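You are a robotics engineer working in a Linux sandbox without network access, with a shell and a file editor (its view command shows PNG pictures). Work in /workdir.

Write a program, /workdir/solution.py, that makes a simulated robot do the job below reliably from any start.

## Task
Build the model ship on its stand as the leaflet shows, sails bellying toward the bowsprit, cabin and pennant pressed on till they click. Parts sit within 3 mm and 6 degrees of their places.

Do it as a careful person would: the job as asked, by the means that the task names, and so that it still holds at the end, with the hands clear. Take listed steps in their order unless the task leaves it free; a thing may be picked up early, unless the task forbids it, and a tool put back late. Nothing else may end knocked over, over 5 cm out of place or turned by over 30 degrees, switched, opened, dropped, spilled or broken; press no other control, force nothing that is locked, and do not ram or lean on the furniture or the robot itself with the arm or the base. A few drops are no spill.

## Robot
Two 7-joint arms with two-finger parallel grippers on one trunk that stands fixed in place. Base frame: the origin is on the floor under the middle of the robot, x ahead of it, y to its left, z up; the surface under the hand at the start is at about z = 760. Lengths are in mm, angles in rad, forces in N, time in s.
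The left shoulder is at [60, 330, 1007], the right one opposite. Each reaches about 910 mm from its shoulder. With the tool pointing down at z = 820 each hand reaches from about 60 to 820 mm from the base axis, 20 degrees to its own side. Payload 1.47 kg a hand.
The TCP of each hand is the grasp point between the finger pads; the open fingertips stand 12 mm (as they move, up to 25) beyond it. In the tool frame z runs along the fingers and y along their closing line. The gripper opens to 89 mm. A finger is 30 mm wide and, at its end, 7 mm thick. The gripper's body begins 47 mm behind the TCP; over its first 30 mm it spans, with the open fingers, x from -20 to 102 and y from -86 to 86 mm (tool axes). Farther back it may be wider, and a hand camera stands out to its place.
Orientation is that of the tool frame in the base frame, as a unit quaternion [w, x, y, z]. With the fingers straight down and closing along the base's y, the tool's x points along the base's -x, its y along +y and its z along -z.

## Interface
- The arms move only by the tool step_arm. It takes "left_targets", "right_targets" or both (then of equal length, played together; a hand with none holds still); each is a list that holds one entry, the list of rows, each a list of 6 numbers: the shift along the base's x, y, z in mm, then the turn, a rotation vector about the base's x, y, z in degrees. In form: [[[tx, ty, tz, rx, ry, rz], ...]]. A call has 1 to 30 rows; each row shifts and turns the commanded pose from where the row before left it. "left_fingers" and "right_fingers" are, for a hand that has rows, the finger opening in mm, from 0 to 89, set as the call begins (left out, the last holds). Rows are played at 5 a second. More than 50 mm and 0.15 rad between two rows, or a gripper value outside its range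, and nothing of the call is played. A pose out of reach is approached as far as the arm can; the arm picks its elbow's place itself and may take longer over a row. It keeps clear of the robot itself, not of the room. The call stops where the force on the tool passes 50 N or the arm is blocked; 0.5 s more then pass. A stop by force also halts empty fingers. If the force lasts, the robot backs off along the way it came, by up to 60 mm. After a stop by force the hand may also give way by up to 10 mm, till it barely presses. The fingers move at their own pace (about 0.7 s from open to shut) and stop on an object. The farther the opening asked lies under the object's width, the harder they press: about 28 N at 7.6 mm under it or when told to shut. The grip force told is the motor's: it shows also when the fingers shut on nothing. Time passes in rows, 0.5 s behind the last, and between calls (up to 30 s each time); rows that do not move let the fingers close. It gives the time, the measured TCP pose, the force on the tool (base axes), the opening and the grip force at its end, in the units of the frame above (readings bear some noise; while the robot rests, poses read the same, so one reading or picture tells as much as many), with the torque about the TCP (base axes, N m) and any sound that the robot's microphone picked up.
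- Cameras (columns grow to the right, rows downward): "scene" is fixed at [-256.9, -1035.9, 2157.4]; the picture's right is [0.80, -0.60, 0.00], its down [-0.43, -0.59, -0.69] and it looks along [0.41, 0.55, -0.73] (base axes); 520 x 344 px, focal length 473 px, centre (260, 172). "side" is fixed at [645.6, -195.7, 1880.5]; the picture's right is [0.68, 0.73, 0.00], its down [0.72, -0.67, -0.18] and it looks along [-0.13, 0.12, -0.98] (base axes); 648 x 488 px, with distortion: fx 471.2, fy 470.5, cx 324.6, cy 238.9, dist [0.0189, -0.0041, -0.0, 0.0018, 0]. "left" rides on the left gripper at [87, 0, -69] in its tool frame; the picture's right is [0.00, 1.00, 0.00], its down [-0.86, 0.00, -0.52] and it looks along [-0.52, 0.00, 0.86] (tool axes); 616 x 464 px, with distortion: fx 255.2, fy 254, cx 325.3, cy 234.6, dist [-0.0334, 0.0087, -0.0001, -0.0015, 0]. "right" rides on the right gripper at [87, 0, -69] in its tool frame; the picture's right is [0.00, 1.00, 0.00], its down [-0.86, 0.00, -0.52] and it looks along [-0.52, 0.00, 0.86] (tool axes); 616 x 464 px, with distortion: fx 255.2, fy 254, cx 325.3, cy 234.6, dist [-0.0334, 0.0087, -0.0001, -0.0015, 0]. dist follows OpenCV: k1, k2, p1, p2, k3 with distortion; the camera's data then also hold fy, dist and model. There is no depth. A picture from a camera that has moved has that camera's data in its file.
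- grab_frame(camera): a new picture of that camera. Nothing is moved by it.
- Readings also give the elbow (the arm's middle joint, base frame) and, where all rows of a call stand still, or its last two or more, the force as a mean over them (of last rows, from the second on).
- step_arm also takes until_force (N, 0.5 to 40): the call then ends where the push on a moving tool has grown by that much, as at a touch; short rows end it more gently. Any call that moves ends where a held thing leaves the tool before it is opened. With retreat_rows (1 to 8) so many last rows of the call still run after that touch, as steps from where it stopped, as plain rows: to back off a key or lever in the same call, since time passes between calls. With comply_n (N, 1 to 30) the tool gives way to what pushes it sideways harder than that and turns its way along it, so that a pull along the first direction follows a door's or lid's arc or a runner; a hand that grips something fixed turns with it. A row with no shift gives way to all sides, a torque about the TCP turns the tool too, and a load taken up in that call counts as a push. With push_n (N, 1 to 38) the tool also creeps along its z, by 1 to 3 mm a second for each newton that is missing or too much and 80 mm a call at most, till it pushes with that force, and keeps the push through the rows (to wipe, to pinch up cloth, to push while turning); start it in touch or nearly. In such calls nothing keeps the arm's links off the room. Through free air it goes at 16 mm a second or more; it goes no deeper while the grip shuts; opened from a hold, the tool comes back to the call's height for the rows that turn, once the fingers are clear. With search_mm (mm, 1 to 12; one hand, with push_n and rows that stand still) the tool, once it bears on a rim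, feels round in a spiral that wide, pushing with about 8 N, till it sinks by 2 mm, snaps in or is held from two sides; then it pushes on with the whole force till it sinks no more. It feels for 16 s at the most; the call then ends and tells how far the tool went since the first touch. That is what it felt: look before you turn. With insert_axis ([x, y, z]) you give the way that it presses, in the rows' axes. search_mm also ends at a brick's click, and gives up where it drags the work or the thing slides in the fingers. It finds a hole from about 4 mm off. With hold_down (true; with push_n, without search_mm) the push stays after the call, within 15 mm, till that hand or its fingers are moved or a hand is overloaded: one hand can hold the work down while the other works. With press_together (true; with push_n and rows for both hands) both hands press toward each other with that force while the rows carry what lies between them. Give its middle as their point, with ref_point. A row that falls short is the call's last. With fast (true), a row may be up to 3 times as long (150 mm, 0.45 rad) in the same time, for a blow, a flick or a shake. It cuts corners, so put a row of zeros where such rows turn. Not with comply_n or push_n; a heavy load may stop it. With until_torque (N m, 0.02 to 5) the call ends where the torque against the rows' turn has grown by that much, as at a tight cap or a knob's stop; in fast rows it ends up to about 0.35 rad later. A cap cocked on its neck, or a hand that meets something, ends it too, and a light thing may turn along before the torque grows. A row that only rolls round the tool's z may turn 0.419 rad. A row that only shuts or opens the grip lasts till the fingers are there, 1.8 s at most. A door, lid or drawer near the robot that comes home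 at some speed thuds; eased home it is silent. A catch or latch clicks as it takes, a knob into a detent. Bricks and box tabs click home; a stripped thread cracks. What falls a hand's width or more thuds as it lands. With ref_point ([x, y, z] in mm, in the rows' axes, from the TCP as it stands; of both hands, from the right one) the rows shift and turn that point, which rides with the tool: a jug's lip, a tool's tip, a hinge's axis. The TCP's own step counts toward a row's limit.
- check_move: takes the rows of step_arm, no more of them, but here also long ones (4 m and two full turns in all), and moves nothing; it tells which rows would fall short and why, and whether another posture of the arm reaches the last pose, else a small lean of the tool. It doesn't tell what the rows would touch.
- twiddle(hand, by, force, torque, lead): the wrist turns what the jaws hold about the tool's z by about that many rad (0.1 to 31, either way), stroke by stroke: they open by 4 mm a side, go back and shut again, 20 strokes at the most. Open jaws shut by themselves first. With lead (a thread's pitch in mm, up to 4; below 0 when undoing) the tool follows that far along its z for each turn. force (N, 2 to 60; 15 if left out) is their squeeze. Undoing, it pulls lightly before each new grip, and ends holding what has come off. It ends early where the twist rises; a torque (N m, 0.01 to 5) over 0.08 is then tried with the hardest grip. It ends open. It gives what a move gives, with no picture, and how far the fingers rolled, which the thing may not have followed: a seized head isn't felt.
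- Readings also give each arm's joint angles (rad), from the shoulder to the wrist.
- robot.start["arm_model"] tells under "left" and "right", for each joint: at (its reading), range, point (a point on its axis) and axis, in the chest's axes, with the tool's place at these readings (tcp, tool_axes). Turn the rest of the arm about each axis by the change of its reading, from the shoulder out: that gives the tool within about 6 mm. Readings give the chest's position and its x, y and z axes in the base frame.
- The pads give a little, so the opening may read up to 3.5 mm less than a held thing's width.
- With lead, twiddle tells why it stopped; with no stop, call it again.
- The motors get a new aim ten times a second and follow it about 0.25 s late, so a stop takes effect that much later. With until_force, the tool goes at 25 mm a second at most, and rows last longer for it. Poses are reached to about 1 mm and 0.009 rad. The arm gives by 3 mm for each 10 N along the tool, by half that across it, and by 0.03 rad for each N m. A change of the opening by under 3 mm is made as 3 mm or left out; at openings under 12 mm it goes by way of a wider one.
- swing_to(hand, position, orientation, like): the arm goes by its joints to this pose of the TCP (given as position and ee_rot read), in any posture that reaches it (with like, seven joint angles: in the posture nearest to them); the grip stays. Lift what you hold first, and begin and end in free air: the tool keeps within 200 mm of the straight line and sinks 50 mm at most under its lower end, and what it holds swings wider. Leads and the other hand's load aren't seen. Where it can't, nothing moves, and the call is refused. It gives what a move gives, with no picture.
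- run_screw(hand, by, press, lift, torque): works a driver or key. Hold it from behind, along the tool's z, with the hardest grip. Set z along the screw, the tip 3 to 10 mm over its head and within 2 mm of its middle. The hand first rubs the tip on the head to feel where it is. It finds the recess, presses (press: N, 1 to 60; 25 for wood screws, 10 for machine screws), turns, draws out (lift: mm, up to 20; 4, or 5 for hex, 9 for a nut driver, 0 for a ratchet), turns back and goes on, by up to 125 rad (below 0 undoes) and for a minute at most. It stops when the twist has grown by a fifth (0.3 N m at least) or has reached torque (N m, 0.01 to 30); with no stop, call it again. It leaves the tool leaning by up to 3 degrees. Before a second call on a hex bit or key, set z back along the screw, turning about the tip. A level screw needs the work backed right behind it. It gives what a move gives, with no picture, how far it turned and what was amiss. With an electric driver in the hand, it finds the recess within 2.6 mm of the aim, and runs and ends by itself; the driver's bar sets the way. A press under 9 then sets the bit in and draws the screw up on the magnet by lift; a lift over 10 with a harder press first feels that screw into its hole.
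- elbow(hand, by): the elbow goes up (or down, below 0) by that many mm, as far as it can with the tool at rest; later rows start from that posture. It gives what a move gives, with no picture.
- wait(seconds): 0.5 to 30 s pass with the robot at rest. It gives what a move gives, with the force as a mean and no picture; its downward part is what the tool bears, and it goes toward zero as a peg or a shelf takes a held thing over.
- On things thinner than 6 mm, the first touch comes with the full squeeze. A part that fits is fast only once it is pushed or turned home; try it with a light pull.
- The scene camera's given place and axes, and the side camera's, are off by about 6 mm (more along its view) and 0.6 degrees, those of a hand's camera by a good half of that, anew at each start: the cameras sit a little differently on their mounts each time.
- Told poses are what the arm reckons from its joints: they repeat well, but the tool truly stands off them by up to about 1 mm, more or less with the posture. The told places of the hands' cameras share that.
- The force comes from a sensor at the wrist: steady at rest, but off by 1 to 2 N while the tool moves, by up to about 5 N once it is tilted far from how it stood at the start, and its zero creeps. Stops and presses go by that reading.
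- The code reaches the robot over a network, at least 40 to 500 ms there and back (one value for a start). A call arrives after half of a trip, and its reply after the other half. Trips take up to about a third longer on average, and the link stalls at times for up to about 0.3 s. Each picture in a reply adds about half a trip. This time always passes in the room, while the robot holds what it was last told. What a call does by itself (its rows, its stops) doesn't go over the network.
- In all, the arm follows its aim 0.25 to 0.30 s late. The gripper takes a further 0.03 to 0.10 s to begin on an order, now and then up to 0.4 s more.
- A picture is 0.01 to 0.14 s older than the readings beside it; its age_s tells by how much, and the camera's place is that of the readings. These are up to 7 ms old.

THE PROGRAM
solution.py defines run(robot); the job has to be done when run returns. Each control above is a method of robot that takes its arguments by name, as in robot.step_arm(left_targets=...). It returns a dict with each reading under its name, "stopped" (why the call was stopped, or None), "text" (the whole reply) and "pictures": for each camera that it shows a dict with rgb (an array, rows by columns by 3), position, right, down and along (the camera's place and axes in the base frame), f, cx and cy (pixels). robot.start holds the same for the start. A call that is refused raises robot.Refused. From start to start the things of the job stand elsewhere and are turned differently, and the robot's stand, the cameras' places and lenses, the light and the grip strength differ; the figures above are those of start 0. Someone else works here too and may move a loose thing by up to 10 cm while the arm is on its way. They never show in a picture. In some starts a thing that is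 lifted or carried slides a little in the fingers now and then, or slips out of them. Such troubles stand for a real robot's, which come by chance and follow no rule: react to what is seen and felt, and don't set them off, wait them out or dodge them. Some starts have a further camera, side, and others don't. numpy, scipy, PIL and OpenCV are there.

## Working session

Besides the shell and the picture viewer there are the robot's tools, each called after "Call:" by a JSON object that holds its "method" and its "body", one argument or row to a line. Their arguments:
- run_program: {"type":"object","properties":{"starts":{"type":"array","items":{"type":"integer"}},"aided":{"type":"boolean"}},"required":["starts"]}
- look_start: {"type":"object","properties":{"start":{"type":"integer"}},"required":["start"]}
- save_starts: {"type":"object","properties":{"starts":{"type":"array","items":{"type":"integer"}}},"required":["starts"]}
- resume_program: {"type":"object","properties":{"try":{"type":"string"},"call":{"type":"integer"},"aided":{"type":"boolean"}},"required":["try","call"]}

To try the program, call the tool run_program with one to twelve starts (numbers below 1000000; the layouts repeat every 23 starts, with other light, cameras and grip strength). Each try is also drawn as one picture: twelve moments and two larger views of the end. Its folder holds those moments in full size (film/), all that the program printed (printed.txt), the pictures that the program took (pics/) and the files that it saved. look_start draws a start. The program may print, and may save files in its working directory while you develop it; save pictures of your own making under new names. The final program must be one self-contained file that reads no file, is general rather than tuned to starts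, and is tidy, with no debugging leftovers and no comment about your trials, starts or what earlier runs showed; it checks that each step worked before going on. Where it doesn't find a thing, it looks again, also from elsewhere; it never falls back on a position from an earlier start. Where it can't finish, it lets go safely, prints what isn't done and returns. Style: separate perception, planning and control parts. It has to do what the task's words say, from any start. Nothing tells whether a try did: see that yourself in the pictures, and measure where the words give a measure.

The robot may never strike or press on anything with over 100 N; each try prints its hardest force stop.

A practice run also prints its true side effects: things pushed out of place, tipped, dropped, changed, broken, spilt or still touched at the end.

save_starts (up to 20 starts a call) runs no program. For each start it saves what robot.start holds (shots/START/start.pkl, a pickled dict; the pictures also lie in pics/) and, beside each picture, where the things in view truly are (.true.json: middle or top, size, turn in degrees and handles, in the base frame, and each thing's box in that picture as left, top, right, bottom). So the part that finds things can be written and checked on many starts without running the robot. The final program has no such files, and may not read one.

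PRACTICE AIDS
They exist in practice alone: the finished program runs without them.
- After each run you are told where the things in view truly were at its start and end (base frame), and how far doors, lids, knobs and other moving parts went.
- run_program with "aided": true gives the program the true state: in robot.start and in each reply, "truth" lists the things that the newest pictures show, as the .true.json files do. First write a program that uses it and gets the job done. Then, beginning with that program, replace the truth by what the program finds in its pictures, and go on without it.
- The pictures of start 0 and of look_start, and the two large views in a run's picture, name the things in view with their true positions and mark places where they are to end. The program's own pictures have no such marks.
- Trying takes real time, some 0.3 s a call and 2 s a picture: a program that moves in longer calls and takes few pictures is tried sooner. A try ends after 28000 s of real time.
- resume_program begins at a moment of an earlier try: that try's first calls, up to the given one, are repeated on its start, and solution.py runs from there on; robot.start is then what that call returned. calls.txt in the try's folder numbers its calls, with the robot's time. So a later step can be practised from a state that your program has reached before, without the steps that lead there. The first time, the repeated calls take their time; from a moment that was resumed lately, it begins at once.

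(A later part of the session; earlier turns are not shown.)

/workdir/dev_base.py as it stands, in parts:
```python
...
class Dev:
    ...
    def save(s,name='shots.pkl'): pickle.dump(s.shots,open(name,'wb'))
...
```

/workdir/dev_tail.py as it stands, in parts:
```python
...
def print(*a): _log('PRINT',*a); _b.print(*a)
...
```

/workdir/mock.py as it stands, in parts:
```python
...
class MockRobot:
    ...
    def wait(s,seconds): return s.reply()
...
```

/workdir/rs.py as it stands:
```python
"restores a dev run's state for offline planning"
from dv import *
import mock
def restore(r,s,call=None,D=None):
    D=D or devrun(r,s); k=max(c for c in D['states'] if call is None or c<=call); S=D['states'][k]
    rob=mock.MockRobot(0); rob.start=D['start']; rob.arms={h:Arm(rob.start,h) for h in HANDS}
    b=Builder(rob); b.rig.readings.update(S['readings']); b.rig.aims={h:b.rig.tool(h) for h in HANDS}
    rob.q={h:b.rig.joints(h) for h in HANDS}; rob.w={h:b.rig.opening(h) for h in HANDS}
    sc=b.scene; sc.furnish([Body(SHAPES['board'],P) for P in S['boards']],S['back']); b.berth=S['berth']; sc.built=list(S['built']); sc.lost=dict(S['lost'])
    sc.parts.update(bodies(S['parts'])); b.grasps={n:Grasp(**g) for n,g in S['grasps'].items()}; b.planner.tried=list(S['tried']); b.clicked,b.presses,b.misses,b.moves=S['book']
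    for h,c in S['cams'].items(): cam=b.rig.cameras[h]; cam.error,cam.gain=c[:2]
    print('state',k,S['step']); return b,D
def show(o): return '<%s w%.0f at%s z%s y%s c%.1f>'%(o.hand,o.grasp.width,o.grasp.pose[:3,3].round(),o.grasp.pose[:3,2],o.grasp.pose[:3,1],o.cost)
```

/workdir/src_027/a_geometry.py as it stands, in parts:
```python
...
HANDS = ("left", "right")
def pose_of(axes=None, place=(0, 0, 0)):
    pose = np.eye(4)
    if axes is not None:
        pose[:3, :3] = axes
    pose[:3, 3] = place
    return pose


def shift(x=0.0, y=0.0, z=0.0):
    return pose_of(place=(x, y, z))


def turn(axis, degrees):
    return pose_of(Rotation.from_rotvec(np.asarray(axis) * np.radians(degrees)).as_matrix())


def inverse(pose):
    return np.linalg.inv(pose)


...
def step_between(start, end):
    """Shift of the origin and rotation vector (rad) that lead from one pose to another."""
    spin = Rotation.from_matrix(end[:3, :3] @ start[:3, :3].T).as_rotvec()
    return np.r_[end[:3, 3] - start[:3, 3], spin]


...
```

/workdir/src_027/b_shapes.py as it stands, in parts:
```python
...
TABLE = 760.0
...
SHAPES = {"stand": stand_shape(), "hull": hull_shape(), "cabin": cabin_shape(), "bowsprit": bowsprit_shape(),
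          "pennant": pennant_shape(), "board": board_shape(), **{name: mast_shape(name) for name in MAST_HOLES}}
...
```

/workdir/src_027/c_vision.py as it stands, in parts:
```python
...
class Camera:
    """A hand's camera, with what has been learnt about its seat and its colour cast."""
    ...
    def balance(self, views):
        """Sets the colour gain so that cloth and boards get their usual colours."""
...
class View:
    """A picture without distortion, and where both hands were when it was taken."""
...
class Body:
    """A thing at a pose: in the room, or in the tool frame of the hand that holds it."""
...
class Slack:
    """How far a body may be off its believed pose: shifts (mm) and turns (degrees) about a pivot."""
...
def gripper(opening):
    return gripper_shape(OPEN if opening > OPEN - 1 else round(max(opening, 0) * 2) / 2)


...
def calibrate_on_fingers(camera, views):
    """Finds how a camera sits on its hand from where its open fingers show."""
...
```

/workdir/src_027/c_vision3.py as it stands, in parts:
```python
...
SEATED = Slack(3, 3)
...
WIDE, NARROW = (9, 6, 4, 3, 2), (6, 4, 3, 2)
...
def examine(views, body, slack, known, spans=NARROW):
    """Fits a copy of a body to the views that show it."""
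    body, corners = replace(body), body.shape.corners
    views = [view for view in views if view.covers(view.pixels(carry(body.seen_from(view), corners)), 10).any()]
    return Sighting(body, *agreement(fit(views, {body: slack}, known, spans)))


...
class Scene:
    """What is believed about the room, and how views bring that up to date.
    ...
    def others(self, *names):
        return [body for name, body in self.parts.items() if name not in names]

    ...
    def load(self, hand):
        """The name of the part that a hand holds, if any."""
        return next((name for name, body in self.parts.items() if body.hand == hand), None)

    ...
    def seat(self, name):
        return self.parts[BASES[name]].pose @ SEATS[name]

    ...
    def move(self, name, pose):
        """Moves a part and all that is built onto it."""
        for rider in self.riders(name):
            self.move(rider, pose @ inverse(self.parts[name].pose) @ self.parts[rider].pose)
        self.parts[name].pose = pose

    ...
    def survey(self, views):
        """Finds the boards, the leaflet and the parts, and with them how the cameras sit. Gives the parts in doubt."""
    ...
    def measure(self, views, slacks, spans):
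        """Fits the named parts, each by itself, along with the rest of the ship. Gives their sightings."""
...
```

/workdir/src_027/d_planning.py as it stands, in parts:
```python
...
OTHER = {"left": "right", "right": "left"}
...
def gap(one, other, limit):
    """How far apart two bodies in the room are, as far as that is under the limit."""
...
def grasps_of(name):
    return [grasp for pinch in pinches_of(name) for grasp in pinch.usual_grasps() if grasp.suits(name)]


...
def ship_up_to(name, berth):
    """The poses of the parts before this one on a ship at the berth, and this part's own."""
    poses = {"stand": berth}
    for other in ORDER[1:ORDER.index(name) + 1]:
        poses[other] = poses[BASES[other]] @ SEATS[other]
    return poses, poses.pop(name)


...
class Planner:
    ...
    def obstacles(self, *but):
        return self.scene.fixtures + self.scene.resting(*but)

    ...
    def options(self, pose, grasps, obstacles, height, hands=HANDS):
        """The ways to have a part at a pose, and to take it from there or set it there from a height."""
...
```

```bash
cd /workdir && sed -n 320,527p src/d_planning.py
```

```text
    option: Option = None
    pose: np.ndarray = None


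class Planner:
    """Chooses grasps, places and paths from what the scene holds and where the arms are.

    tried lists the tool's poses in the grasps so far, and nooks the places where a part could not be gripped.
    """

    def __init__(self, start, scene, rig):
        self.arms = {hand: Arm(start, hand) for hand in HANDS}
        self.scene, self.rig = scene, rig
        self.random = np.random.default_rng(0)
        self.tried, self.nooks = [], []

    # ---- clearances

    def obstacles(self, *but):
        return self.scene.fixtures + self.scene.resting(*but)

    def hand_bodies(self, hand, tool, *but):
        """A hand as it is now, with its load, at a pose of the tool."""
        loads = [Body(body.shape, tool @ body.pose) for body in self.scene.others(*but) if body.hand == hand]
        return [Body(gripper(self.rig.opening(hand)), tool)] + loads

    def links(self, hand, joints):
        bones = self.arms[hand].bones(joints)
        column = rod(bones[0] - 400 * Z, bones[0] + 70 * Z, 95)
        return Body(obstacle(column, *[rod(start, end, 55) for start, end in zip(bones, bones[1:])]), np.eye(4))

    def surroundings(self, hand, *but):
        """All that a hand must keep clear of: the room, and the other arm with its load."""
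        other = OTHER[hand]
        arm = self.hand_bodies(other, self.rig.tool(other), *but) + [self.links(other, self.rig.joints(other))]
        return self.obstacles(*but) + arm

    def arm_clearance(self, hand, joints, obstacles, limit):
        bones = self.arms[hand].bones(joints)
        spots = np.linspace(bones[:-1], bones[1:], 7).reshape(-1, 3)
        return min(body.shape.nearest(carry(inverse(body.pose), spots), limit + 55) for body in obstacles) - 55

    def room_at(self, hand, joints, obstacles, limit, wary=True):
        """How much room a hand, its load and its arm have in a posture. If wary, the table's edge bounds the load."""
        bodies = self.hand_bodies(hand, self.arms[hand].tool_at(joints))
        for load in bodies[1:] * wary:
            limit = min(limit, max(carry(load.pose, load.shape.centre)[0] - self.scene.front - 15, 5))
        return clearance(bodies, obstacles, self.arm_clearance(hand, joints, obstacles, limit))

    def can_slide(self, hand, tool, margin):
        """Whether a hand can go straight to a nearby pose, with a margin or no less room than it has."""
        start, obstacles = self.rig.tool(hand), self.surroundings(hand)
        rooms = [clearance(self.hand_bodies(hand, blend(start, tool, share)), obstacles, margin)
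                 for share in np.linspace(0, 1, 6)]
        return min(rooms) >= min(margin, rooms[0] - 0.5) and self.arms[hand].follows(self.rig.joints(hand), tool)

    # ---- paths

    def way_out(self, hand, joints):
        """A posture in free air from which the tool can go straight to where it is in this posture."""
        arm, obstacles = self.arms[hand], self.surroundings(hand)
        tool, room = arm.tool_at(joints), self.room_at(hand, joints, obstacles, FREE_AIR)
        if room >= FREE_AIR:
            return joints
        slants = [unit(carry(turn(Z, angle), X) + rise * Z) for rise in (1, 0.1) for angle in range(0, 360, 30)]
        best = (room, joints)
        for way in [Z, -tool[:3, 2]] + slants:
            posture, least = joints, room
            for distance in range(10, 140, 10):
                (posture,), (reached,) = arm.solve(shift(*way * distance) @ tool, posture, rounds=3, ease=0)
                ahead = self.room_at(hand, posture, obstacles, FREE_AIR)
                least = min(least, ahead)
                if not reached or least < min(room - 1, 10):
                    break
                merit = ahead + (least - room) - distance / 50 + 10 * (ahead >= FREE_AIR)
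                best = max(best, (merit, posture), key=lambda pair: pair[0])
                if ahead >= FREE_AIR:
                    break
        return best[1]

    def waypoints(self, hand, start, goal):
        """Random postures about the way between two postures, ever farther from it."""
        arm, random = self.arms[hand], self.random
        for spread in (1, 1.5, 2, 2, 3, 3, 3, 4, 4, 4):
            seeds = start + (goal - start) * random.uniform(-0.3, 1.3, (50, 1)).clip(0, 1)
            tools = arm.forward(seeds)[0]
            tools[:, :3, 3] += random.uniform((-45, -45, -5), (45, 45, 80), (len(seeds), 3)) * spread
            tilts = Rotation.from_rotvec(random.normal(size=(len(seeds), 3)) * 0.12 * spread)
            tools[:, :3, :3] = tilts.as_matrix() @ tools[:, :3, :3]
            yield from arm.solve(tools, seeds, rounds=12, ease=0)[0]

    def path(self, hand, goal, wary=True):
        """Postures to pass on the way to a posture, such that the joints can go straight between them.

        A load stays over the table unless there is no other way.
        """
        start, obstacles = self.rig.joints(hand), self.surroundings(hand)
        ends = [(end, self.room_at(hand, end, obstacles, MARGIN, wary)) for end in (start, goal)]
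        if ends[1][1] <= 0:
            raise Setback("there is no room for the hand where it should go")

        def progress(one, other):
            """The share of the straight way between two postures that is free."""
            length, along, free = np.abs(other - one) @ LEVERS + 1, 0.0, 0.0
            while free < length:
                joints = one + (other - one) * along / length
                room = self.room_at(hand, joints, obstacles, 70, wary)
                if room < min([MARGIN] + [least - 2 + 0.06 * np.abs(joints - end) @ LEVERS for end, least in ends]):
                    break
                free, along = along, min(along + max(room, 12), length)
            return free / length

        def grow(tree, target):
            """Extends a tree of routes toward a posture; gives the new route and whether it gets there."""
            route = min(tree, key=lambda route: np.linalg.norm((route[-1] - target) * LEVERS))
            share = progress(route[-1], target)
            if share > 0.1:
                tree.append(route := route + [route[-1] + (target - route[-1]) * (1 if share == 1 else 0.8 * share)])
            return route, share == 1

        trees, routes = ([[start]], [[goal]]), []
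        for index, waypoint in enumerate(itertools.chain([goal], self.waypoints(hand, start, goal))):
            one, _ = grow(trees[index % 2], waypoint)
            other, met = grow(trees[1 - index % 2], one[-1])
            if met:
                route, short = (one + other[-2::-1])[::-1 if index % 2 else 1], [0]
                while short[-1] < len(route) - 1:
                    short.append(next(far for far in range(len(route) - 1, short[-1], -1)
                                      if far == short[-1] + 1 or progress(route[short[-1]], route[far]) == 1))
                routes.append(np.array(route)[short])
                if len(short) == 2 or len(routes) > 5:
                    break
        if not routes and wary:
            return self.path(hand, goal, False)
        if not routes:
            raise Setback("there is no free path")
        return min(routes, key=lambda route: (np.abs(np.diff(route, axis=0)) @ LEVERS + 60).sum())[1:]

    def parking(self, hand):
        """A posture out of the other arm's way."""
        x = self.scene.front + 110 if self.scene.load(hand) else 400
        tools = [shift(x, SIDES[hand] * y, z) @ turn(Z, yaw) @ DOWN for yaw in (0, 180, 90, -90)
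                 for y, z in ((480, 1060), (560, 1120))]
        joints, strains = self.arms[hand].postures(tools)
        costs = strains + 0.3 * np.abs(joints - self.rig.joints(hand)).sum(1)
        cramped = [self.room_at(hand, posture, self.obstacles(), 30) < 30 for posture in joints]
        return joints[np.lexsort((costs, cramped))[0]]

    def vantage(self, hand, point, distance, taken):
        """A posture from which a free hand's camera sees a point, from another side than the taken views."""
        seat, obstacles = self.rig.cameras[hand].seat, self.surroundings(hand)
        tilt = np.degrees(np.arcsin(seat[2, 2]))
        stands = box(np.arange(0, 360, 30) + self.random.uniform(0, 30), (45, 60, 75), (1, 1.3, 1.7))
        tools = np.array([shift(*point) @ turn(Z, yaw) @ turn(Y, slope - tilt - 8) @ DOWN
                          @ shift(*-carry(seat @ turn(X, 8), farther * distance * Z))
                          for yaw, slope, farther in stands])
        joints, costs = self.arms[hand].postures(tools)
        eyes = tools[:, :3] @ seat[:, 3]
        costs += 0.1 * np.abs(joints - self.rig.joints(hand)).sum(1) + 8 * stands[:, 2]
        costs += self.random.uniform(0, 0.3, len(costs))
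        for view in taken:
            costs += 8 * np.maximum(unit(eyes - point) @ unit(view.eye()[:3, 3] - point) - 0.7, 0) / 0.3
        for index in np.argsort(costs)[:np.isfinite(costs).sum()]:
            if self.room_at(hand, joints[index], obstacles, 25) >= 25:
                return joints[index]
        return None

    # ---- grasps

    @staticmethod
    def from_above(pose, grasps):
        """The grasps that come down on a part at this pose, and stay over the table."""
        tools = [pose @ grasp.pose for grasp in grasps]
        return [grasp for grasp, tool in zip(grasps, tools)
                if tool[2, 2] < -0.3 and lowest(Body(gripper(grasp.opening), tool)) > TABLE + 1]

    def options(self, pose, grasps, obstacles, height, hands=HANDS):
        """The ways to have a part at a pose, and to take it from there or set it there from a height."""
        grasps = self.from_above(pose, grasps)
        if not grasps:
            return []
        tools = np.array([pose @ grasp.pose for grasp in grasps])
        rooms, found = {}, []
        for hand in hands:
            arm, parked = self.arms[hand], self.links(OTHER[hand], self.arms[OTHER[hand]].parked)
            joints, strains = arm.postures(tools)
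            for other_tools in (backed(tools, BACK_OFF), raised(tools, height)):
                others, reached = arm.solve(other_tools, joints, rounds=8, ease=0)
                strains = np.where(reached, np.maximum(strains, arm.strain(others)[0]), np.inf)
            for index in np.flatnonzero(strains < 4):
                grasp, tool = grasps[index], tools[index]
                if index not in rooms:
                    shut = [Body(gripper(grasp.width + 2), raised(tool, up)) for up in np.linspace(0, height, 4)]
                    rooms[index] = clearance(grasp.approach(pose) + shut, obstacles, 10)
                if (rooms[index] > 0.8 and clearance(grasp.approach(pose, (0, BACK_OFF)), [parked], MARGIN) >= MARGIN
                        and self.arm_clearance(hand, joints[index], obstacles + [parked], MARGIN) >= MARGIN):
                    tried = sum(close(tool, other, 15, 25) for other in self.tried)
                    cost = grasp.cost + strains[index] + 2 * (1 + tool[2, 2]) + 0.15 * (10 - rooms[index]) + 4 * tried
                    found.append(Option(hand, grasp, joints[index], cost))
        return sorted(found, key=lambda option: option.cost)

    def mountings(self, name, goal, grasps, hands=HANDS):
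        """The ways to put a part on at its goal with any of these grasps."""
        firm = [grasp for grasp in grasps if grasp.firm]
        return self.options(goal, firm, self.obstacles(name), DEPTHS[name] + HOVER, hands)

    def pickings(self, name, tries=0):
        """The ways to pick a part up with its usual grasps, and with so many random ones."""
```

```bash
cd /workdir && cat src/e_control.py; grep -n "class Camera" -A75 src/c_vision.py
```

```text
# ======================================================================================
# Control
# ======================================================================================

STILL = np.zeros(6)


class Rig:
    """The robot's controls, its latest readings, and the poses that its hands were last told."""

    def __init__(self, robot):
        self.robot, self.readings = robot, dict(robot.start)
        self.cameras = {hand: Camera(hand, robot.start["pictures"][hand], self.tool(hand)) for hand in HANDS}
        self.aims = {hand: self.tool(hand) for hand in HANDS}
        self.clicks = 0

    def call(self, control, **arguments):
        try:
            reply = getattr(self.robot, control)(**arguments)
        except self.robot.Refused as refusal:
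            raise Refusal(f"{control} was refused: {refusal}") from None
        self.readings.update(reply)
        self.clicks += any(sound in str(reply.get("heard")) for sound in ("snap", "click"))
        return reply

    def tool(self, hand):
        axes = Rotation.from_quat(np.roll(self.readings[f"{hand}_ee_rot"], -1)).as_matrix()
        return pose_of(axes, self.readings[f"{hand}_position"])

    def joints(self, hand):
        return np.array(self.readings[f"{hand}_joint angles"])

    def opening(self, hand):
        return self.readings[f"{hand}_gripper_width"]

    def force(self, hand):
        return np.array(self.readings[f"{hand}_force"])

    def view(self, hand):
        """A picture, taken once the arm has come to rest."""
        self.call("wait", seconds=0.5)
        rgb = self.call("grab_frame", camera=hand)["pictures"][hand]["rgb"]
        return View(self.cameras[hand], rgb, {h: self.tool(h) for h in HANDS}, {h: self.opening(h) for h in HANDS})

    def step(self, hand, step, count=1, **options):
        """Plays rows that each make this step (mm and rad); tells why it was stopped, if it was."""
        rows = [np.r_[step[:3], np.degrees(step[3:])].tolist()] * count
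        stopped = self.call("step_arm", **{f"{hand}_targets": [rows]}, **options)["stopped"]
        aim = self.aims[hand]
        if stopped and "until_force" in options and "as was asked" in stopped:
            count = (self.tool(hand) - aim)[:3, 3] @ step[:3] / (step[:3] @ step[:3])
        elif stopped or "push_n" in options:
            aim, count = self.tool(hand), 0
        self.aims[hand] = motion(step * count, aim[:3, 3]) @ aim
        return stopped

    def fingers(self, hand, opening):
        self.step(hand, STILL, **{f"{hand}_fingers": float(opening)})

    def swing(self, hand, tool, joints):
        orientation = np.roll(Rotation.from_matrix(tool[:3, :3]).as_quat(), 1)
        stopped = self.call("swing_to", hand=hand, position=tool[:3, 3].tolist(), orientation=orientation.tolist(),
                            like=joints.tolist())["stopped"]
        self.aims[hand] = self.tool(hand) if stopped else tool
        if stopped:
            raise Setback(stopped)

    def line(self, hand, tool, pace, **options):
        """Goes straight to a pose at so many mm a row; tells why it was stopped, if it was."""
        step = step_between(self.aims[hand], tool)
        count = int(max(np.linalg.norm(step[:3]) / pace, np.linalg.norm(step[3:]) / min(0.1, pace / 100))) + 1
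        for done in range(0, count, 30):
            stopped = self.step(hand, step / count, min(30, count - done), **options)
            if stopped:
                return stopped
        return None

    def slide(self, hand, tool, pace=20.0, near=0.1):
        """Goes straight to a pose through free air, unless it is that near already."""
        if close(self.aims[hand], tool, near, near / 3):
            return
        for _ in range(2):
            stopped = self.line(hand, tool, pace)
            if stopped:
                raise Setback(stopped)
            if close(self.tool(hand), tool, 3.5, 1.5):
                return
            self.aims[hand] = self.tool(hand)
        raise Setback("the arm fell short")

    def touch(self, hand, tool, force, pace=1.5):
        """Goes slowly toward a pose till it meets something; tells how far it stayed short."""
        stopped = self.line(hand, tool, pace, until_force=float(force))
        if stopped and "as was asked" not in stopped:
            raise Setback(stopped)
        return gap_between(self.tool(hand), tool)[0]

    def press(self, hand, force, floor, free, stride=1.5):
        """Presses straight down till there is a click or this force, or the tool sinks to the floor's height.

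        free is the force that the hand reads when it touches nothing. The arm would also push
        sideways as it bends, so it is steered to where that push is nil.
        """
        clicks = self.clicks
        for _ in range(int(force / stride) + 4):
            push = self.force(hand) - free
            if self.clicks > clicks or push[2] > force or self.tool(hand)[2, 3] < floor:
                break
            stopped = self.step(hand, np.r_[np.clip(0.15 * push[:2], -1, 1), -stride, 0, 0, 0] / 2, 2)
            if stopped:
                raise Setback(stopped)
46:class Camera:
47-    """A hand's camera, with what has been learnt about its seat and its colour cast."""
48-
49-    def __init__(self, hand, picture, tool):
50-        self.hand, self.focal = hand, picture["f"]
51-        self.centre, self.size = np.array([picture["cx"], picture["cy"]]), picture["rgb"].shape[1::-1]
52-        lens, plain = (np.array([[self.focal, 0, picture["cx"]], [0, fy, picture["cy"]], [0, 0, 1]])
53-                       for fy in (picture.get("fy", self.focal), self.focal))
54-        self.maps = cv2.initUndistortRectifyMap(lens, np.array(picture.get("dist", [0.0] * 5)), None, plain,
55-                                                self.size, cv2.CV_32FC1)
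56-        axes = Rotation.from_matrix(np.c_[picture["right"], picture["down"], picture["along"]]).as_matrix()
57-        self.seat = inverse(tool) @ pose_of(axes, picture["position"])
58-        self.error = np.zeros(6)
59-        self.gain = np.ones(3)
60-
61-    def balance(self, views):
62-        """Sets the colour gain so that cloth and boards get their usual colours."""
63-        spots = box(np.arange(430, 760, 12), np.arange(-600, 600, 12), (TABLE,))
64-        shades = []
65-        for view in views:
66-            pixels = view.pixels(carry(inverse(view.eye()), spots))
67-            shades.append(view.sample(pixels[None, view.covers(pixels, 20)])[0])
68-        shades = np.vstack(shades)[:, None]
69-        ground = [COLOURS.index(colour) for colour in ("cloth", "wood", "white")]
70-        for step in (0.1, 0.03, 0.01):
71-            gains = self.gain * np.exp(step * box(range(-3, 4), (0,), range(-3, 4)))
72-            likeness = [np.log(((1 + unlikeness(shades * gain, ground) / 8) ** -4).sum(1) + 0.01).sum()
73-                        for gain in gains]
74-            self.gain = gains[np.argmax(likeness)]
75-
76-
77-class View:
78-    """A picture without distortion, and where both hands were when it was taken."""
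79-
80-    def __init__(self, camera, rgb, tools, openings):
81-        self.camera, self.hand, self.tools, self.openings = camera, camera.hand, tools, openings
82-        self.focal, self.centre, self.size = camera.focal, camera.centre, camera.size
83-        self.image = cv2.remap(np.asarray(rgb, np.float32), *camera.maps, cv2.INTER_CUBIC,
84-                               borderMode=cv2.BORDER_REPLICATE).clip(0, 255)
85-        self.stray = np.zeros(6)
86-
87-    def tool(self, hand):
88-        """A tool's pose; the camera's own one with the arm's stray from its reading."""
89-        return self.tools[hand] @ motion(self.stray) if hand == self.hand else self.tools[hand]
90-
91-    def eye(self):
92-        return self.tool(self.hand) @ self.camera.seat @ motion(self.camera.error)
93-
94-    def pixels(self, points):
95-        """Where points of the camera's frame show."""
96-        return self.centre + self.focal * points[..., :2] / np.maximum(points[..., 2:], 1)
97-
98-    def rays(self, pixels):
99-        return np.c_[(pixels - self.centre) / self.focal, np.ones(len(pixels))]
100-
101-    def covers(self, pixels, margin):
102-        return ((pixels > margin) & (pixels < np.array(self.size) - 1 - margin)).all(-1)
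103-
104-    def sample(self, pixels):
105-        return cv2.remap(self.image, pixels.astype(np.float32), None, cv2.INTER_LINEAR,
106-                         borderMode=cv2.BORDER_REPLICATE)
107-
108-
109-@dataclass(eq=False)
110-class Body:
111-    """A thing at a pose: in the room, or in the tool frame of the hand that holds it."""
112-    shape: Shape
113-    pose: np.ndarray
114-    hand: str = None
115-
116-    def seen_from(self, view):
117-        return inverse(view.eye()) @ (view.tool(self.hand) @ self.pose if self.hand else self.pose)
118-
119-
120-def first_hits(view, bodies, pixels):
121-    """Depth, body and piece that the rays through these pixels meet first."""
```

```bash
cd /workdir && export OMP_NUM_THREADS=1 OPENBLAS_NUM_THREADS=1 && cat > up.py <<'EOF'
"views from the pics of an unaided run"
from dv import *
import json
from PIL import Image
_s=pickle.load(open('/workdir/shots/0/start.pkl','rb'))
def _tool(s,h): return pose_of(Rotation.from_quat(np.roll(s[h+'_ee_rot'],-1)).as_matrix(),s[h+'_position'])
SEAT={h:Camera(h,_s['pictures'][h],_tool(_s,h)).seat for h in HANDS}
class Pics:
    def __init__(s,run,start):
        s.d=f'/workdir/runs/{run}_start{start}/pics/'; s.cams={}
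        s.names=sorted(f.split('/')[-1][:-4] for f in glob.glob(s.d+'*.png') if ('left' in f or 'right' in f) and '/000_' not in f)
        V=[s.view(n) for n in s.names[:8]]
        for h in HANDS:
            own=[v for v in V if v.hand==h]; s.cams[h].balance(own); calibrate_on_fingers(s.cams[h],own)
        s.survey=V
    def view(s,n,w=89):
        if isinstance(n,int): n=[x for x in s.names if int(x[:3])==n][0]
        h=n[4:]; j=json.load(open(s.d+n+'.json')); j['rgb']=np.array(Image.open(s.d+n+'.png').convert('RGB'))
        eye=pose_of(Rotation.from_matrix(np.c_[j['right'],j['down'],j['along']]).as_matrix(),j['position']); T=eye@inverse(SEAT[h])
        if h not in s.cams: s.cams[h]=Camera(h,j,T)
        v=View(s.cams[h],j['rgb'],{h:T,OTHER[h]:shift(0,0,3000)},{h:w,OTHER[h]:89}); v.index=n; return v
EOF
cat > t52.py <<'EOF'
from up import *
P=Pics('027',105); sc=Scene(); sc.survey(P.survey)
sc.parts={}; berth=shift(540,92,TABLE)@turn(Z,-90)
poses,_=ship_up_to('tall mast',berth)
for n,p in poses.items(): sc.parts[n]=Body(SHAPES[n],p)
sc.built=list(poses)
for grp,w in (((326,329,333),89),((403,406,409),16),((423,426,429),89),((437,),89),((440,),89),((443,),89),((437,440,443),89),((451,),16),((478,481,484),16),((497,501,504),89),((582,585,589),89),((616,620,623),15),((638,641,644),89),((688,693,697),89),((693,),89),((697,),89)):
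    V=[P.view(i,w) for i in grp]
    r=sc.measure(V,{'bowsprit':SEATED},WIDE)['bowsprit']
    print(grp,'%.2f/%d'%(r.share,r.count),step_between(np.eye(4),inverse(sc.seat('bowsprit'))@r.body.pose)*[1,1,1,57,57,57])
for i in (437,440,443,451):
    v=P.view(i); T=v.tools['left']; print(i,T[:3,3],T[:3,2],T[:3,0],[round(gap(Body(gripper(w),T),sc.parts['bowsprit'],50),1) for w in (89,30)])
EOF
python3 t52.py; sed -n 395,425p runs/027_start105/calls.txt
```

```text
(326, 329, 333) 0.68/327 [-0.68 -0.15 -0.31 -0.35 -0.1  -0.43]
(403, 406, 409) 0.28/146 [-0.14 -0.23 -0.77 -0.81 -0.19 -0.82]
(423, 426, 429) 0.41/158 [-0.65 -0.6  -0.49 -0.32  0.91  3.8 ]
(437,) 0.75/111 [ 2.48 -3.09  2.01  0.76 -0.64  3.68]
(440,) 0.70/185 [-0.07 -0.2   0.14  0.08 -0.33  4.91]
(443,) 0.71/169 [ 0.71 -0.82  0.68  0.25 -0.25  4.86]
(437, 440, 443) 0.73/464 [ 0.24 -0.31  0.28  0.31  0.09  5.44]
(451,) 0.72/171 [ 0.24 -0.31  0.33 -0.36 -0.38  5.09]
(478, 481, 484) 0.13/187 [ 0.99  2.9   0.06 -0.06  0.52  0.86]
(497, 501, 504) 0.32/184 [ 0.05 -0.81 -0.14  0.92  0.97  3.45]
(582, 585, 589) 0.30/171 [ 0.29 -0.8  -0.8  -0.31 -0.44  4.66]
(616, 620, 623) 0.59/182 [ 2.38 -0.21  1.61 -0.46  0.2   4.86]
(638, 641, 644) 0.55/162 [ 2.32 -0.22  1.47 -0.29  0.49  4.87]
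(688, 693, 697) 0.49/180 [-0.17 -0.56  0.01 -0.57 -0.44  4.76]
(693,) 0.60/59 [ 0.18  0.12 -0.08 -0.06 -0.09  5.04]
(697,) 0.51/72 [-0.35 -0.34 -0.05 -0.97 -1.18  3.65]
437 [414.44 -98.87 828.69] [ 0.77 -0.29 -0.56] [ 0.4  -0.46  0.79] [50, 50]
440 [453.14 -32.04 848.39] [ 0.77 -0.29 -0.56] [ 0.4  -0.47  0.79] [np.float32(38.0), np.float32(42.3)]
443 [433.97 -64.64 838.9 ] [ 0.77 -0.29 -0.56] [ 0.4  -0.47  0.79] [50, 50]
451 [483.17 -83.58 847.09] [ 0.77 -0.29 -0.56] [ 0.4  -0.47  0.79] [np.float32(12.5), np.float32(27.4)]
395 679.0 s grab_frame
396 680.7 s step_arm
397 681.8 s wait
398 681.9 s grab_frame
399 683.2 s step_arm
400 684.3 s wait
401 684.4 s grab_frame
402 685.8 s step_arm
403 686.6 s step_arm
404 692.5 s step_arm
405 693.5 s step_arm
406 695.3 s step_arm
407 696.4 s wait
408 696.5 s grab_frame
409 709.6 s swing_to
410 711.2 s swing_to
411 712.5 s swing_to
412 713.9 s swing_to
413 715.4 s step_arm
414 716.8 s step_arm
415 718.5 s step_arm
416 720.1 s step_arm
417 721.3 s step_arm
418 722.3 s step_arm
419 723.5 s step_arm
420 724.4 s step_arm
421 725.4 s step_arm
422 726.3 s step_arm
423 727.1 s step_arm
424 728.0 s step_arm
425 729.0 s step_arm
```

```bash
cd /workdir && python3 -c "
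from PIL import Image, ImageDraw
import glob
d='runs/027_start105/pics/'
names=['342_right','348_right','361_right','369_right','379_left','385_left','393_left','403_left','406_left']
W,H=616,464
im=Image.new('RGB',(W*3,H*3))
for i,n in enumerate(names):
    p=Image.open(d+n+'.png').convert('RGB'); ImageDraw.Draw(p).text((5,5),n,fill=(255,0,0)); im.paste(p,((i%3)*W,(i//3)*H))
im.save('v/a.png')
"
```

```text
(no output)
```

View /workdir/v/a.png

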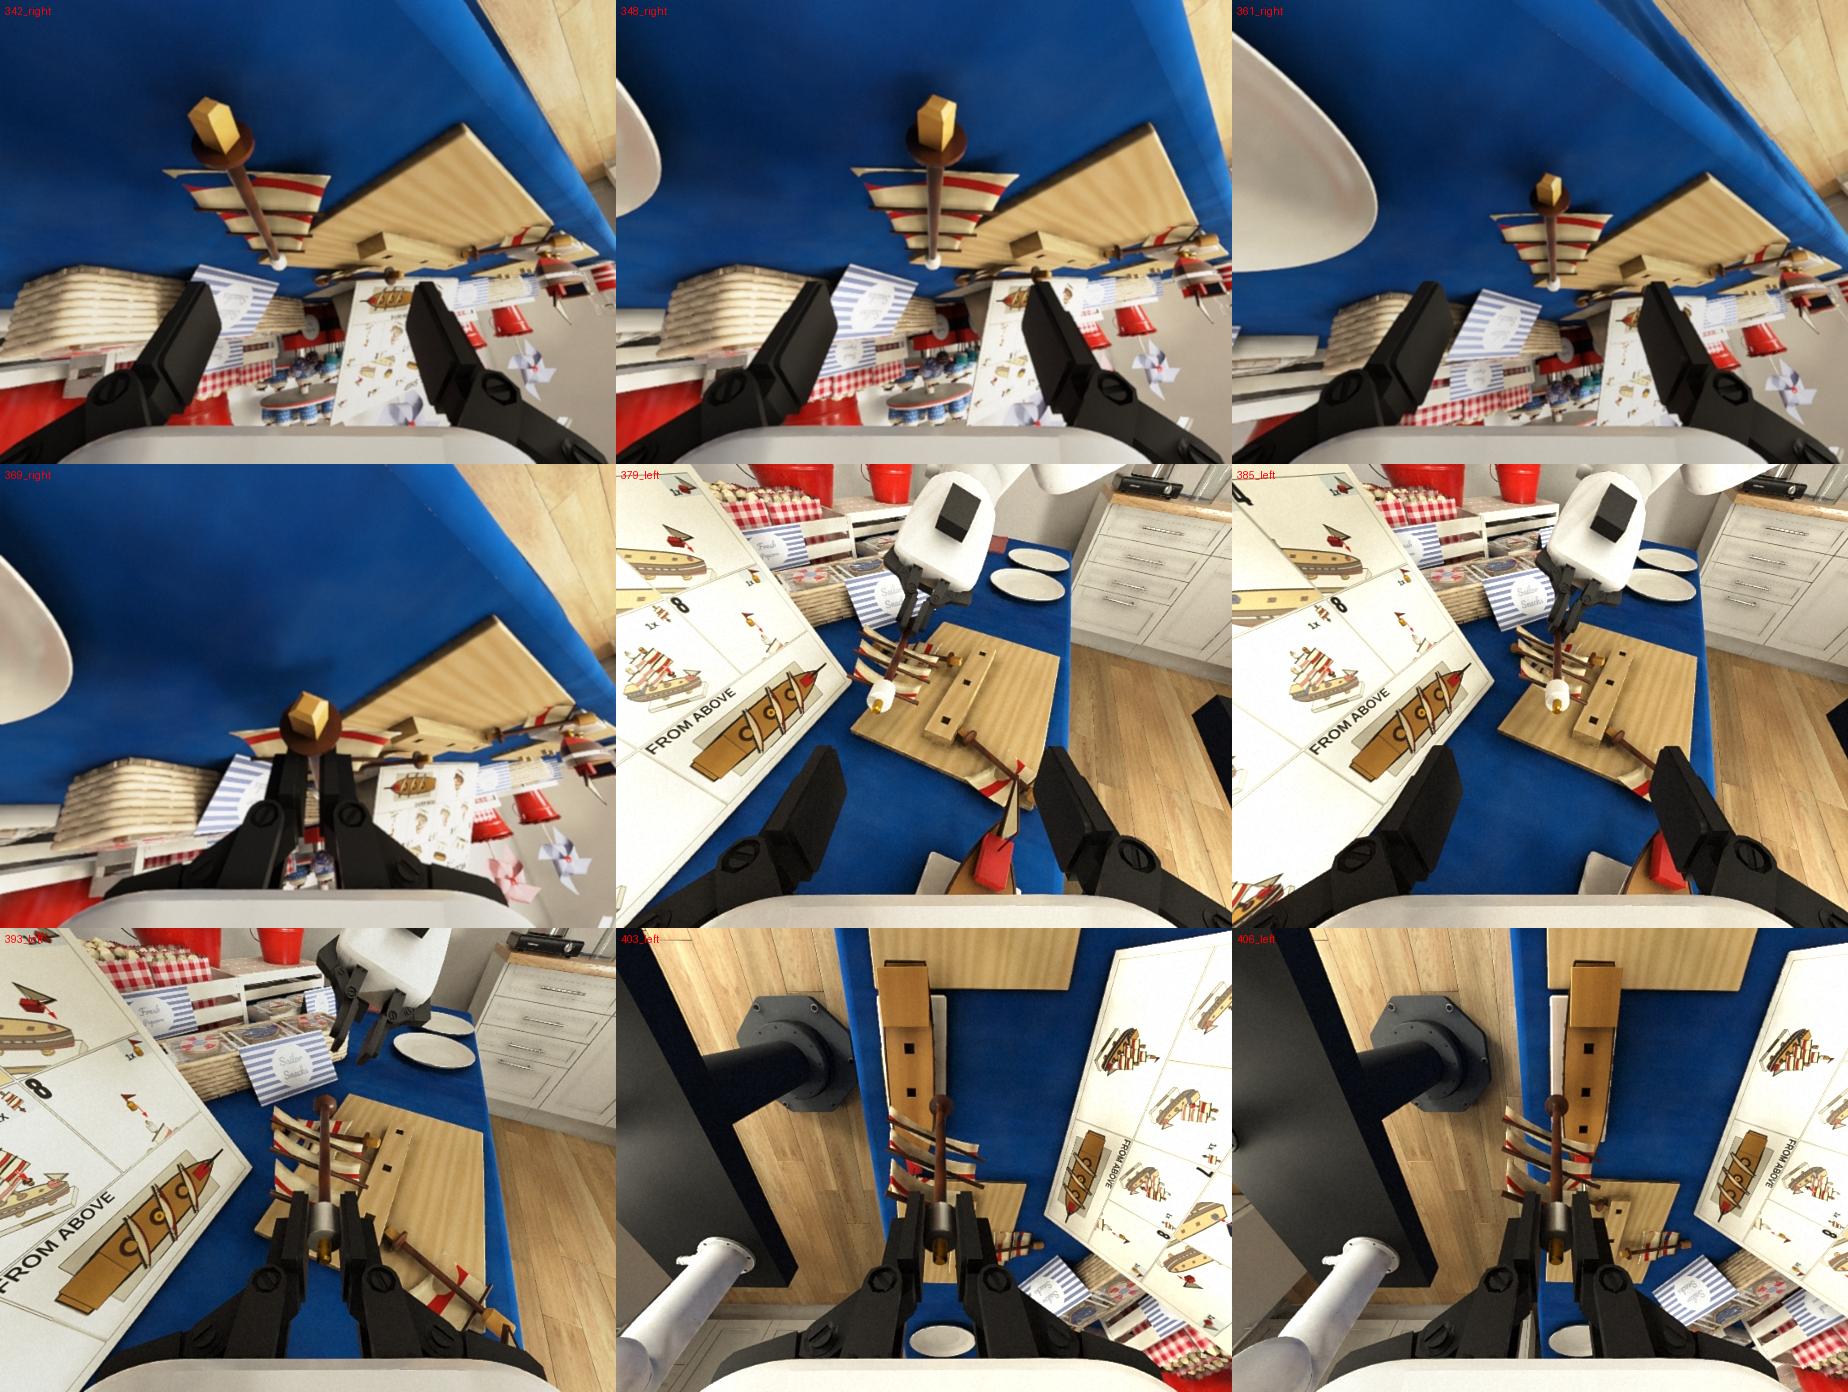

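```bash
cd /workdir && export OMP_NUM_THREADS=1 OPENBLAS_NUM_THREADS=1 && cat > t52.py <<'EOF'
from up import *
P=Pics('027',105); sc=Scene(); sc.survey(P.survey)
sc.parts={}; berth=shift(540,92,TABLE)@turn(Z,-90)
poses,_=ship_up_to('tall mast',berth)
for n,p in poses.items(): sc.parts[n]=Body(SHAPES[n],p)
sc.built=list(poses)
for grp,w in (((326,),89),((329,),89),((333,),89),((379,),89),((382,),89),((385,),89),((379,382,385),89),((342,345,348),89),((355,358,361),89)):
    V=[P.view(i,w) for i in grp]
    sc.move('stand',berth)
    r=examine(V,sc.parts['bowsprit'],Slack(2,5),sc.others('bowsprit'),WIDE)
    print(grp,'%.2f/%d'%(r.share,r.count),step_between(np.eye(4),inverse(sc.seat('bowsprit'))@r.body.pose)*[1,1,1,57,57,57])
for i in (326,329,333,379,382,385,393):
    v=P.view(i); T=v.tools['left']; print(i,T[:3,3],T[:3,2],T[:3,0],[round(gap(Body(gripper(w),T),sc.parts['bowsprit'],50),1) for w in (89,30)])
EOF
python3 t52.py
cat > t53.py <<'EOF'
from rs import *
for s in (31,32,33,35,41,42):
    b,D=restore('026',s)
    sc=b.scene; pl=b.planner
    seat=sc.seat('bowsprit')
    for firm in (True,False):
        gs=[g for g in grasps_of('bowsprit') if g.firm==firm]
        o=pl.options(seat,gs,pl.obstacles('bowsprit'),5)
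        print(s,sc.built[-1],firm,len(o),[show(x) for x in o[:2]])
EOF
python3 t53.py; grep -n "bowsprit" -A14 src/b_shapes.py | head -60
```

```text
(326,) 0.61/115 [-2.25 -0.76  1.08  0.19  0.31 -1.39]
(329,) 0.70/113 [-2.47 -1.3   1.13 -0.17  0.28 -0.91]
(333,) 0.64/104 [-2.02 -1.2   0.62 -0.77  0.52 -1.1 ]
(379,) 0.60/87 [ 0.21 -0.16  1.63  0.43  0.87 -1.36]
(382,) 0.70/44 [ 0.94 -0.98  1.71  0.09 -0.07 -1.09]
(385,) 0.54/13 [ 1.14 -1.47  0.04 -2.23 -0.99 -0.2 ]
(379, 382, 385) 0.64/150 [ 0.21 -0.35  2.51  0.19  0.35 -1.37]
(342, 345, 348) 0.37/58 [-0.59 -2.25  0.33 -1.15  0.45 -1.57]
(355, 358, 361) 0.37/83 [-0.47 -2.05 -0.28 -0.49  0.22 -1.17]
326 [578.13  -7.93 931.73] [ 0.01  0.07 -1.  ] [0.01 1.   0.07] [np.float32(21.5), np.float32(17.0)]
329 [497.6   -7.01 930.41] [ 0.01  0.07 -1.  ] [0.01 1.   0.07] [np.float32(20.4), np.float32(19.6)]
333 [537.71  -7.91 930.91] [ 0.01  0.07 -1.  ] [0.01 1.   0.07] [np.float32(46.5), np.float32(15.0)]
379 [583.33   3.85 942.43] [ 0.32 -0.91 -0.27] [ 0.16 -0.23  0.96] [np.float32(29.5), np.float32(35.1)]
382 [658.22  32.05 936.22] [ 0.32 -0.91 -0.27] [ 0.16 -0.23  0.96] [50, 50]
385 [620.94  18.15 939.32] [ 0.32 -0.91 -0.27] [ 0.16 -0.23  0.96] [np.float32(41.6), 50]
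393 [641.6  -39.82 920.77] [ 0.31 -0.91 -0.27] [ 0.15 -0.23  0.96] [np.float32(31.9), np.float32(31.9)]
state 623 finish
31 pennant True 3 ['<right w18 at[ 3.  0. 30.] z[-0.5   0.   -0.87] y[-0. -1. -0.] c2.4>', '<right w18 at[ 8.  0. 29.] z[-0.71  0.   -0.71] y[-0. -1. -0.] c3.2>']
31 pennant False 18 ['<right w4 at[54.  0. 37.] z[-0.61  0.   -0.79] y[-0. -1. -0.] c3.8>', '<right w4 at[54.  0. 37.] z[-0.61  0.   -0.79] y[0. 1. 0.] c3.8>']
state 639 finish
32 pennant True 3 ['<right w18 at[ 3.  0. 30.] z[-0.5   0.   -0.87] y[-0. -1. -0.] c2.4>', '<right w18 at[ 8.  0. 29.] z[-0.71  0.   -0.71] y[0. 1. 0.] c3.3>']
32 pennant False 20 ['<right w4 at[54.  0. 37.] z[-0.61  0.   -0.79] y[0. 1. 0.] c3.8>', '<right w4 at[54.  0. 37.] z[-0.61  0.   -0.79] y[-0. -1. -0.] c3.8>']
state 600 finish
33 pennant True 3 ['<right w18 at[ 3.  0. 30.] z[-0.5   0.   -0.87] y[-0. -1. -0.] c2.4>', '<right w18 at[ 8.  0. 29.] z[-0.71  0.   -0.71] y[-0. -1. -0.] c3.2>']
33 pennant False 18 ['<right w4 at[54.  0. 37.] z[-0.61  0.   -0.79] y[-0. -1. -0.] c3.8>', '<right w4 at[54.  0. 37.] z[-0.61  0.   -0.79] y[0. 1. 0.] c3.8>']
state 642 finish
35 pennant True 3 ['<right w18 at[ 3.  0. 30.] z[-0.5   0.   -0.87] y[-0. -1. -0.] c2.4>', '<right w18 at[ 8.  0. 29.] z[-0.71  0.   -0.71] y[-0. -1. -0.] c3.3>']
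35 pennant False 20 ['<right w4 at[54.  0. 37.] z[-0.61  0.   -0.79] y[-0. -1. -0.] c3.8>', '<right w4 at[54.  0. 37.] z[-0.61  0.   -0.79] y[0. 1. 0.] c3.8>']
state 829 finish
41 pennant True 3 ['<right w18 at[ 3.  0. 30.] z[-0.5   0.   -0.87] y[-0. -1. -0.] c2.4>', '<right w18 at[ 8.  0. 29.] z[-0.71  0.   -0.71] y[-0. -1. -0.] c3.3>']
41 pennant False 18 ['<right w4 at[54.  0. 37.] z[-0.61  0.   -0.79] y[-0. -1. -0.] c3.8>', '<right w4 at[54.  0. 37.] z[-0.61  0.   -0.79] y[0. 1. 0.] c3.8>']
state 626 finish
42 pennant True 3 ['<right w18 at[ 3.  0. 30.] z[-0.5   0.   -0.87] y[-0. -1. -0.] c2.4>', '<right w18 at[ 8.  0. 29.] z[-0.71  0.   -0.71] y[0. 1. 0.] c3.2>']
42 pennant False 18 ['<right w4 at[54.  0. 37.] z[-0.61  0.   -0.79] y[0. 1. 0.] c3.8>', '<right w4 at[54.  0. 37.] z[-0.61  0.   -0.79] y[-0. -1. -0.] c3.8>']
13:STUDS = {"cabin": -94.3, "bowsprit": 91.8}
14-MAST_HOLES = {"tall mast": 1.7, "middle mast": 50.7, "short mast": -47.2}
15-MAST_HEIGHTS = {"tall mast": 183.1, "middle mast": 148, "short mast": 113.1}
16-# Each sail: the height and half length of its yard, and the height of its foot.
17-SAILS = {"tall mast": [(73.8, 43.8, 38), (115.4, 35.8, 79.7), (157.1, 27.8, 121.3)],
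18-         "middle mast": [(77.1, 40.7, 38), (122.1, 32.7, 83)],
19-         "short mast": [(87.1, 37.8, 38.2)]}
20-# Half the hull's beam at the deck, from stern to bow.
21-DECK_LINE = np.array([(-125, 18.7), (-100, 22.4), (-70, 25.1), (-40, 26.2), (0, 26.5), (30, 26.3),
22-                      (50, 25.2), (70, 22.4), (90, 17.3), (110, 8.7), (125, 0.5)])
23-
24-
25-def post(half, base, tip, chamfer):
26-    """A square post with a chamfered tip."""
27-    shoulder = tip - np.sign(tip - base) * chamfer
--
66:               Piece("stud", "red", post(4, 0, 9.5, 1.4) + (STUDS["bowsprit"], 0, DECK))]
67-    return Shape(pieces)
68-
69-
70-def cabin_shape():
71-    eaves, wall, pitch = 21.8, 20.9, 13
72-    pieces = [Piece("walls", "navy", box(21.7, wall, (0, eaves))),
73-              Piece("roof", "oak", box(23.6, 22.3, (eaves, 25.9))),
74-              Piece("socket", "black", box(6, 6, 0.05), 0)]
75-    window = box(4.4, wall + 0.2, (8, 17.4))
76-    return Shape(pieces + [Piece("window", "yellow", window + place * pitch * X) for place in (-1, 0, 1)])
77-
78-
79:def bowsprit_shape():
80-    spar_end, head, stay_end = (59.6, 0, 29.6), (7.8, 0, 59.4), (58.9, 0, 30.6)
81-    return Shape([Piece("block", "red", box((-11, 16.6), 8.8, (0, 16.5))),
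82-                  Piece("spar", "brown", rod((12, 0, 9.9), spar_end, 3, 1.7)),
83-                  Piece("staff", "brown", rod((7.7, 0, 16), head, 0.6)),
84-                  Piece("stay", "brown", rod(stay_end, head, 0.7)),
85-                  Piece("jib", "cream", sheet([(58, 0, 31), (15, 0, 58), (18, 0, 18)], 0.4), 0)])
86-
87-
88-def pennant_shape():
89-    cap, staff, neck = 7.4, 1.7, 18.1
90-    flag = sheet([(1, 0, 25.4), (1, 0, 39), (30.1, 0, 32.6)], 0.17)
91-    return Shape([Piece("cap", "yellow", lathe([(0, cap), (13.2, cap), (neck, staff)])),
92-                  Piece("staff", "yellow", lathe([(neck - 1, staff), (39.3, staff)], sides=10)),
93-                  Piece("flag", "red", carry(turn(Z, 4), flag))])
--
161:SHAPES = {"stand": stand_shape(), "hull": hull_shape(), "cabin": cabin_shape(), "bowsprit": bowsprit_shape(),
162-          "pennant": pennant_shape(), "board": board_shape(), **{name: mast_shape(name) for name in MAST_HOLES}}
163-SOLIDS = {name: solid_shape(name) for name in SHAPES}
164-
165-# The parts in the leaflet's order: what each one goes onto, its pose there, and how deep it engages.
166:ORDER = ("stand", "hull", "cabin", "bowsprit", "tall mast", "short mast", "middle mast", "pennant")
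167-BASES = {**dict.fromkeys(ORDER[2:], "hull"), "hull": "stand", "pennant": "tall mast"}
168-SEATS = {"hull": shift(z=KEEL), "pennant": shift(z=MAST_HEIGHTS["tall mast"]),
169-         **{name: shift(x, 0, DECK) for name, x in {**STUDS, **MAST_HOLES}.items()}}
170:DEPTHS = {"stand": 0.0, "hull": 13.2, "cabin": 8.2, "bowsprit": 9.5, "pennant": 9.9, **dict.fromkeys(MAST_HOLES, 16.9)}
```

```bash
cd /workdir && python3 - <<'EOF'
import glob
pics=sorted(f.split('/')[-1] for f in glob.glob('runs/027_start105/pics/*.png') if '/000_' not in f)
L=[l.split() for l in open('runs/027_start105/calls.txt')]
k=0
for l in L:
    if l[-1]=='grab_frame': l.append(pics[k]); k+=1
    if 352<=int(l[0])<=398: print(*l)
EOF
cat > solution.py <<'EOF'
def run(robot):
    for cam in ("side", "scene"):
        r = robot.grab_frame(camera=cam)
        print([(t["name"], t) for t in r["truth"] if t["name"] in ("bowsprit",)])
    print(r["left_position"], r["left_ee_rot"], r["left_joint angles"])
EOF
```

```text
352 607.3 s wait
353 607.4 s grab_frame 393_left.png
354 609.8 s swing_to
355 612.0 s swing_to
356 623.1 s swing_to
357 626.1 s swing_to
358 627.7 s swing_to
359 628.6 s swing_to
360 629.7 s step_arm
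361 630.8 s wait
362 630.9 s grab_frame 403_left.png
363 632.4 s step_arm
364 633.5 s wait
365 633.6 s grab_frame 406_left.png
366 634.8 s step_arm
367 635.9 s wait
368 636.0 s grab_frame 409_left.png
369 638.8 s step_arm
370 639.9 s wait
371 640.0 s grab_frame 412_left.png
372 642.2 s step_arm
373 648.8 s step_arm
374 650.4 s step_arm
375 651.2 s step_arm
376 652.3 s step_arm
377 654.3 s step_arm
378 655.5 s step_arm
379 656.8 s step_arm
380 657.9 s wait
381 658.0 s grab_frame 423_left.png
382 659.7 s step_arm
383 660.8 s wait
384 660.9 s grab_frame 426_left.png
385 662.2 s step_arm
386 663.3 s wait
387 663.4 s grab_frame 429_left.png
388 669.4 s step_arm
389 671.6 s swing_to
390 673.5 s swing_to
391 675.3 s swing_to
392 676.5 s step_arm
393 677.8 s step_arm
394 678.9 s wait
395 679.0 s grab_frame 437_left.png
396 680.7 s step_arm
397 681.8 s wait
398 681.9 s grab_frame 440_left.png
```

Call:
{"method": "resume_program", "body": {
  "try": "027_start105",
  "call": 359,
  "aided": true
}}

```text
start 105: the program crashed; ended at 629 s after 2 calls; force stops 0; side effects: ship main is still touched; picture: runs/028_start105/film.png
truly, at the start (base frame, mm): ship stand middle [659.0, 14.0, 784.0], turned -173.0 degrees; ship hull middle [675.0, 360.0, 796.0], turned -90.0 degrees; short mast middle [545.0, -114.0, 779.0], turned -138.0 degrees; tall mast middle [689.0, -8.0, 798.0], turned 89.0 degrees; middle mast middle [713.0, -262.0, 778.0], turned 126.0 degrees; bowsprit middle [488.0, 455.0, 799.0], turned 123.0 degrees; stern cabin middle [565.0, 501.0, 782.0], turned 113.0 degrees; pennant cap middle [578.0, 306.0, 789.0], turned 65.0 degrees; ship parts board middle [605.0, -248.0, 774.0], turned -93.0 degrees; ship parts board middle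 [615.0, 355.0, 771.0], turned -90.0 degrees
truly, at the end (base frame, mm): ship stand middle [540.0, 92.0, 784.0], turned -90.0 degrees; ship hull middle [540.0, 93.0, 823.0], turned -91.0 degrees; short mast middle [545.0, -114.0, 779.0], turned -138.0 degrees; tall mast middle [535.0, 83.0, 974.0], turned -91.0 degrees; middle mast middle [713.0, -262.0, 778.0], turned 126.0 degrees; bowsprit middle [541.0, -24.0, 870.0], turned -85.0 degrees; stern cabin middle [541.0, 187.0, 853.0], turned 90.0 degrees; pennant cap middle [578.0, 306.0, 789.0], turned 65.0 degrees; leaflet middle [880.0, 30.0, 893.0], turned -90.0 degrees; ship parts board middle [615.0, 355.0, 771.0], turned -90.0 degrees; side plate middle [580.0, -690.0, 770.0], turned -90.0 degrees
[('bowsprit', {'name': 'bowsprit', 'centre': [541.0, -24.0, 870.0], 'size': [72.0, 18.0, 60.0], 'yaw': -85.0, 'tilt': 0, 'foot_top_z': [840.0, 900.0]})]
[('bowsprit', {'name': 'bowsprit', 'centre': [541.0, -24.0, 870.0], 'size': [72.0, 18.0, 60.0], 'yaw': -85.0, 'tilt': 0, 'foot_top_z': [840.0, 900.0]})]
Traceback (most recent call last):
  File "solution.py", line 5, in run
    print(r["left_position"], r["left_ee_rot"], r["left_joint angles"])
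          ~^^^^^^^^^^^^^^^^^
KeyError: 'left_position'
```

```bash
cd /workdir && cat > solution.py <<'EOF'
def run(robot):
    r = robot.wait(seconds=0.5)
    print({k: r[k] for k in ("left_position", "left_ee_rot", "left_joint angles", "right_position", "right_joint angles")})
    s = robot.start
    print(s.get("text", "")[:300])
EOF
```

```text
(no output)
```

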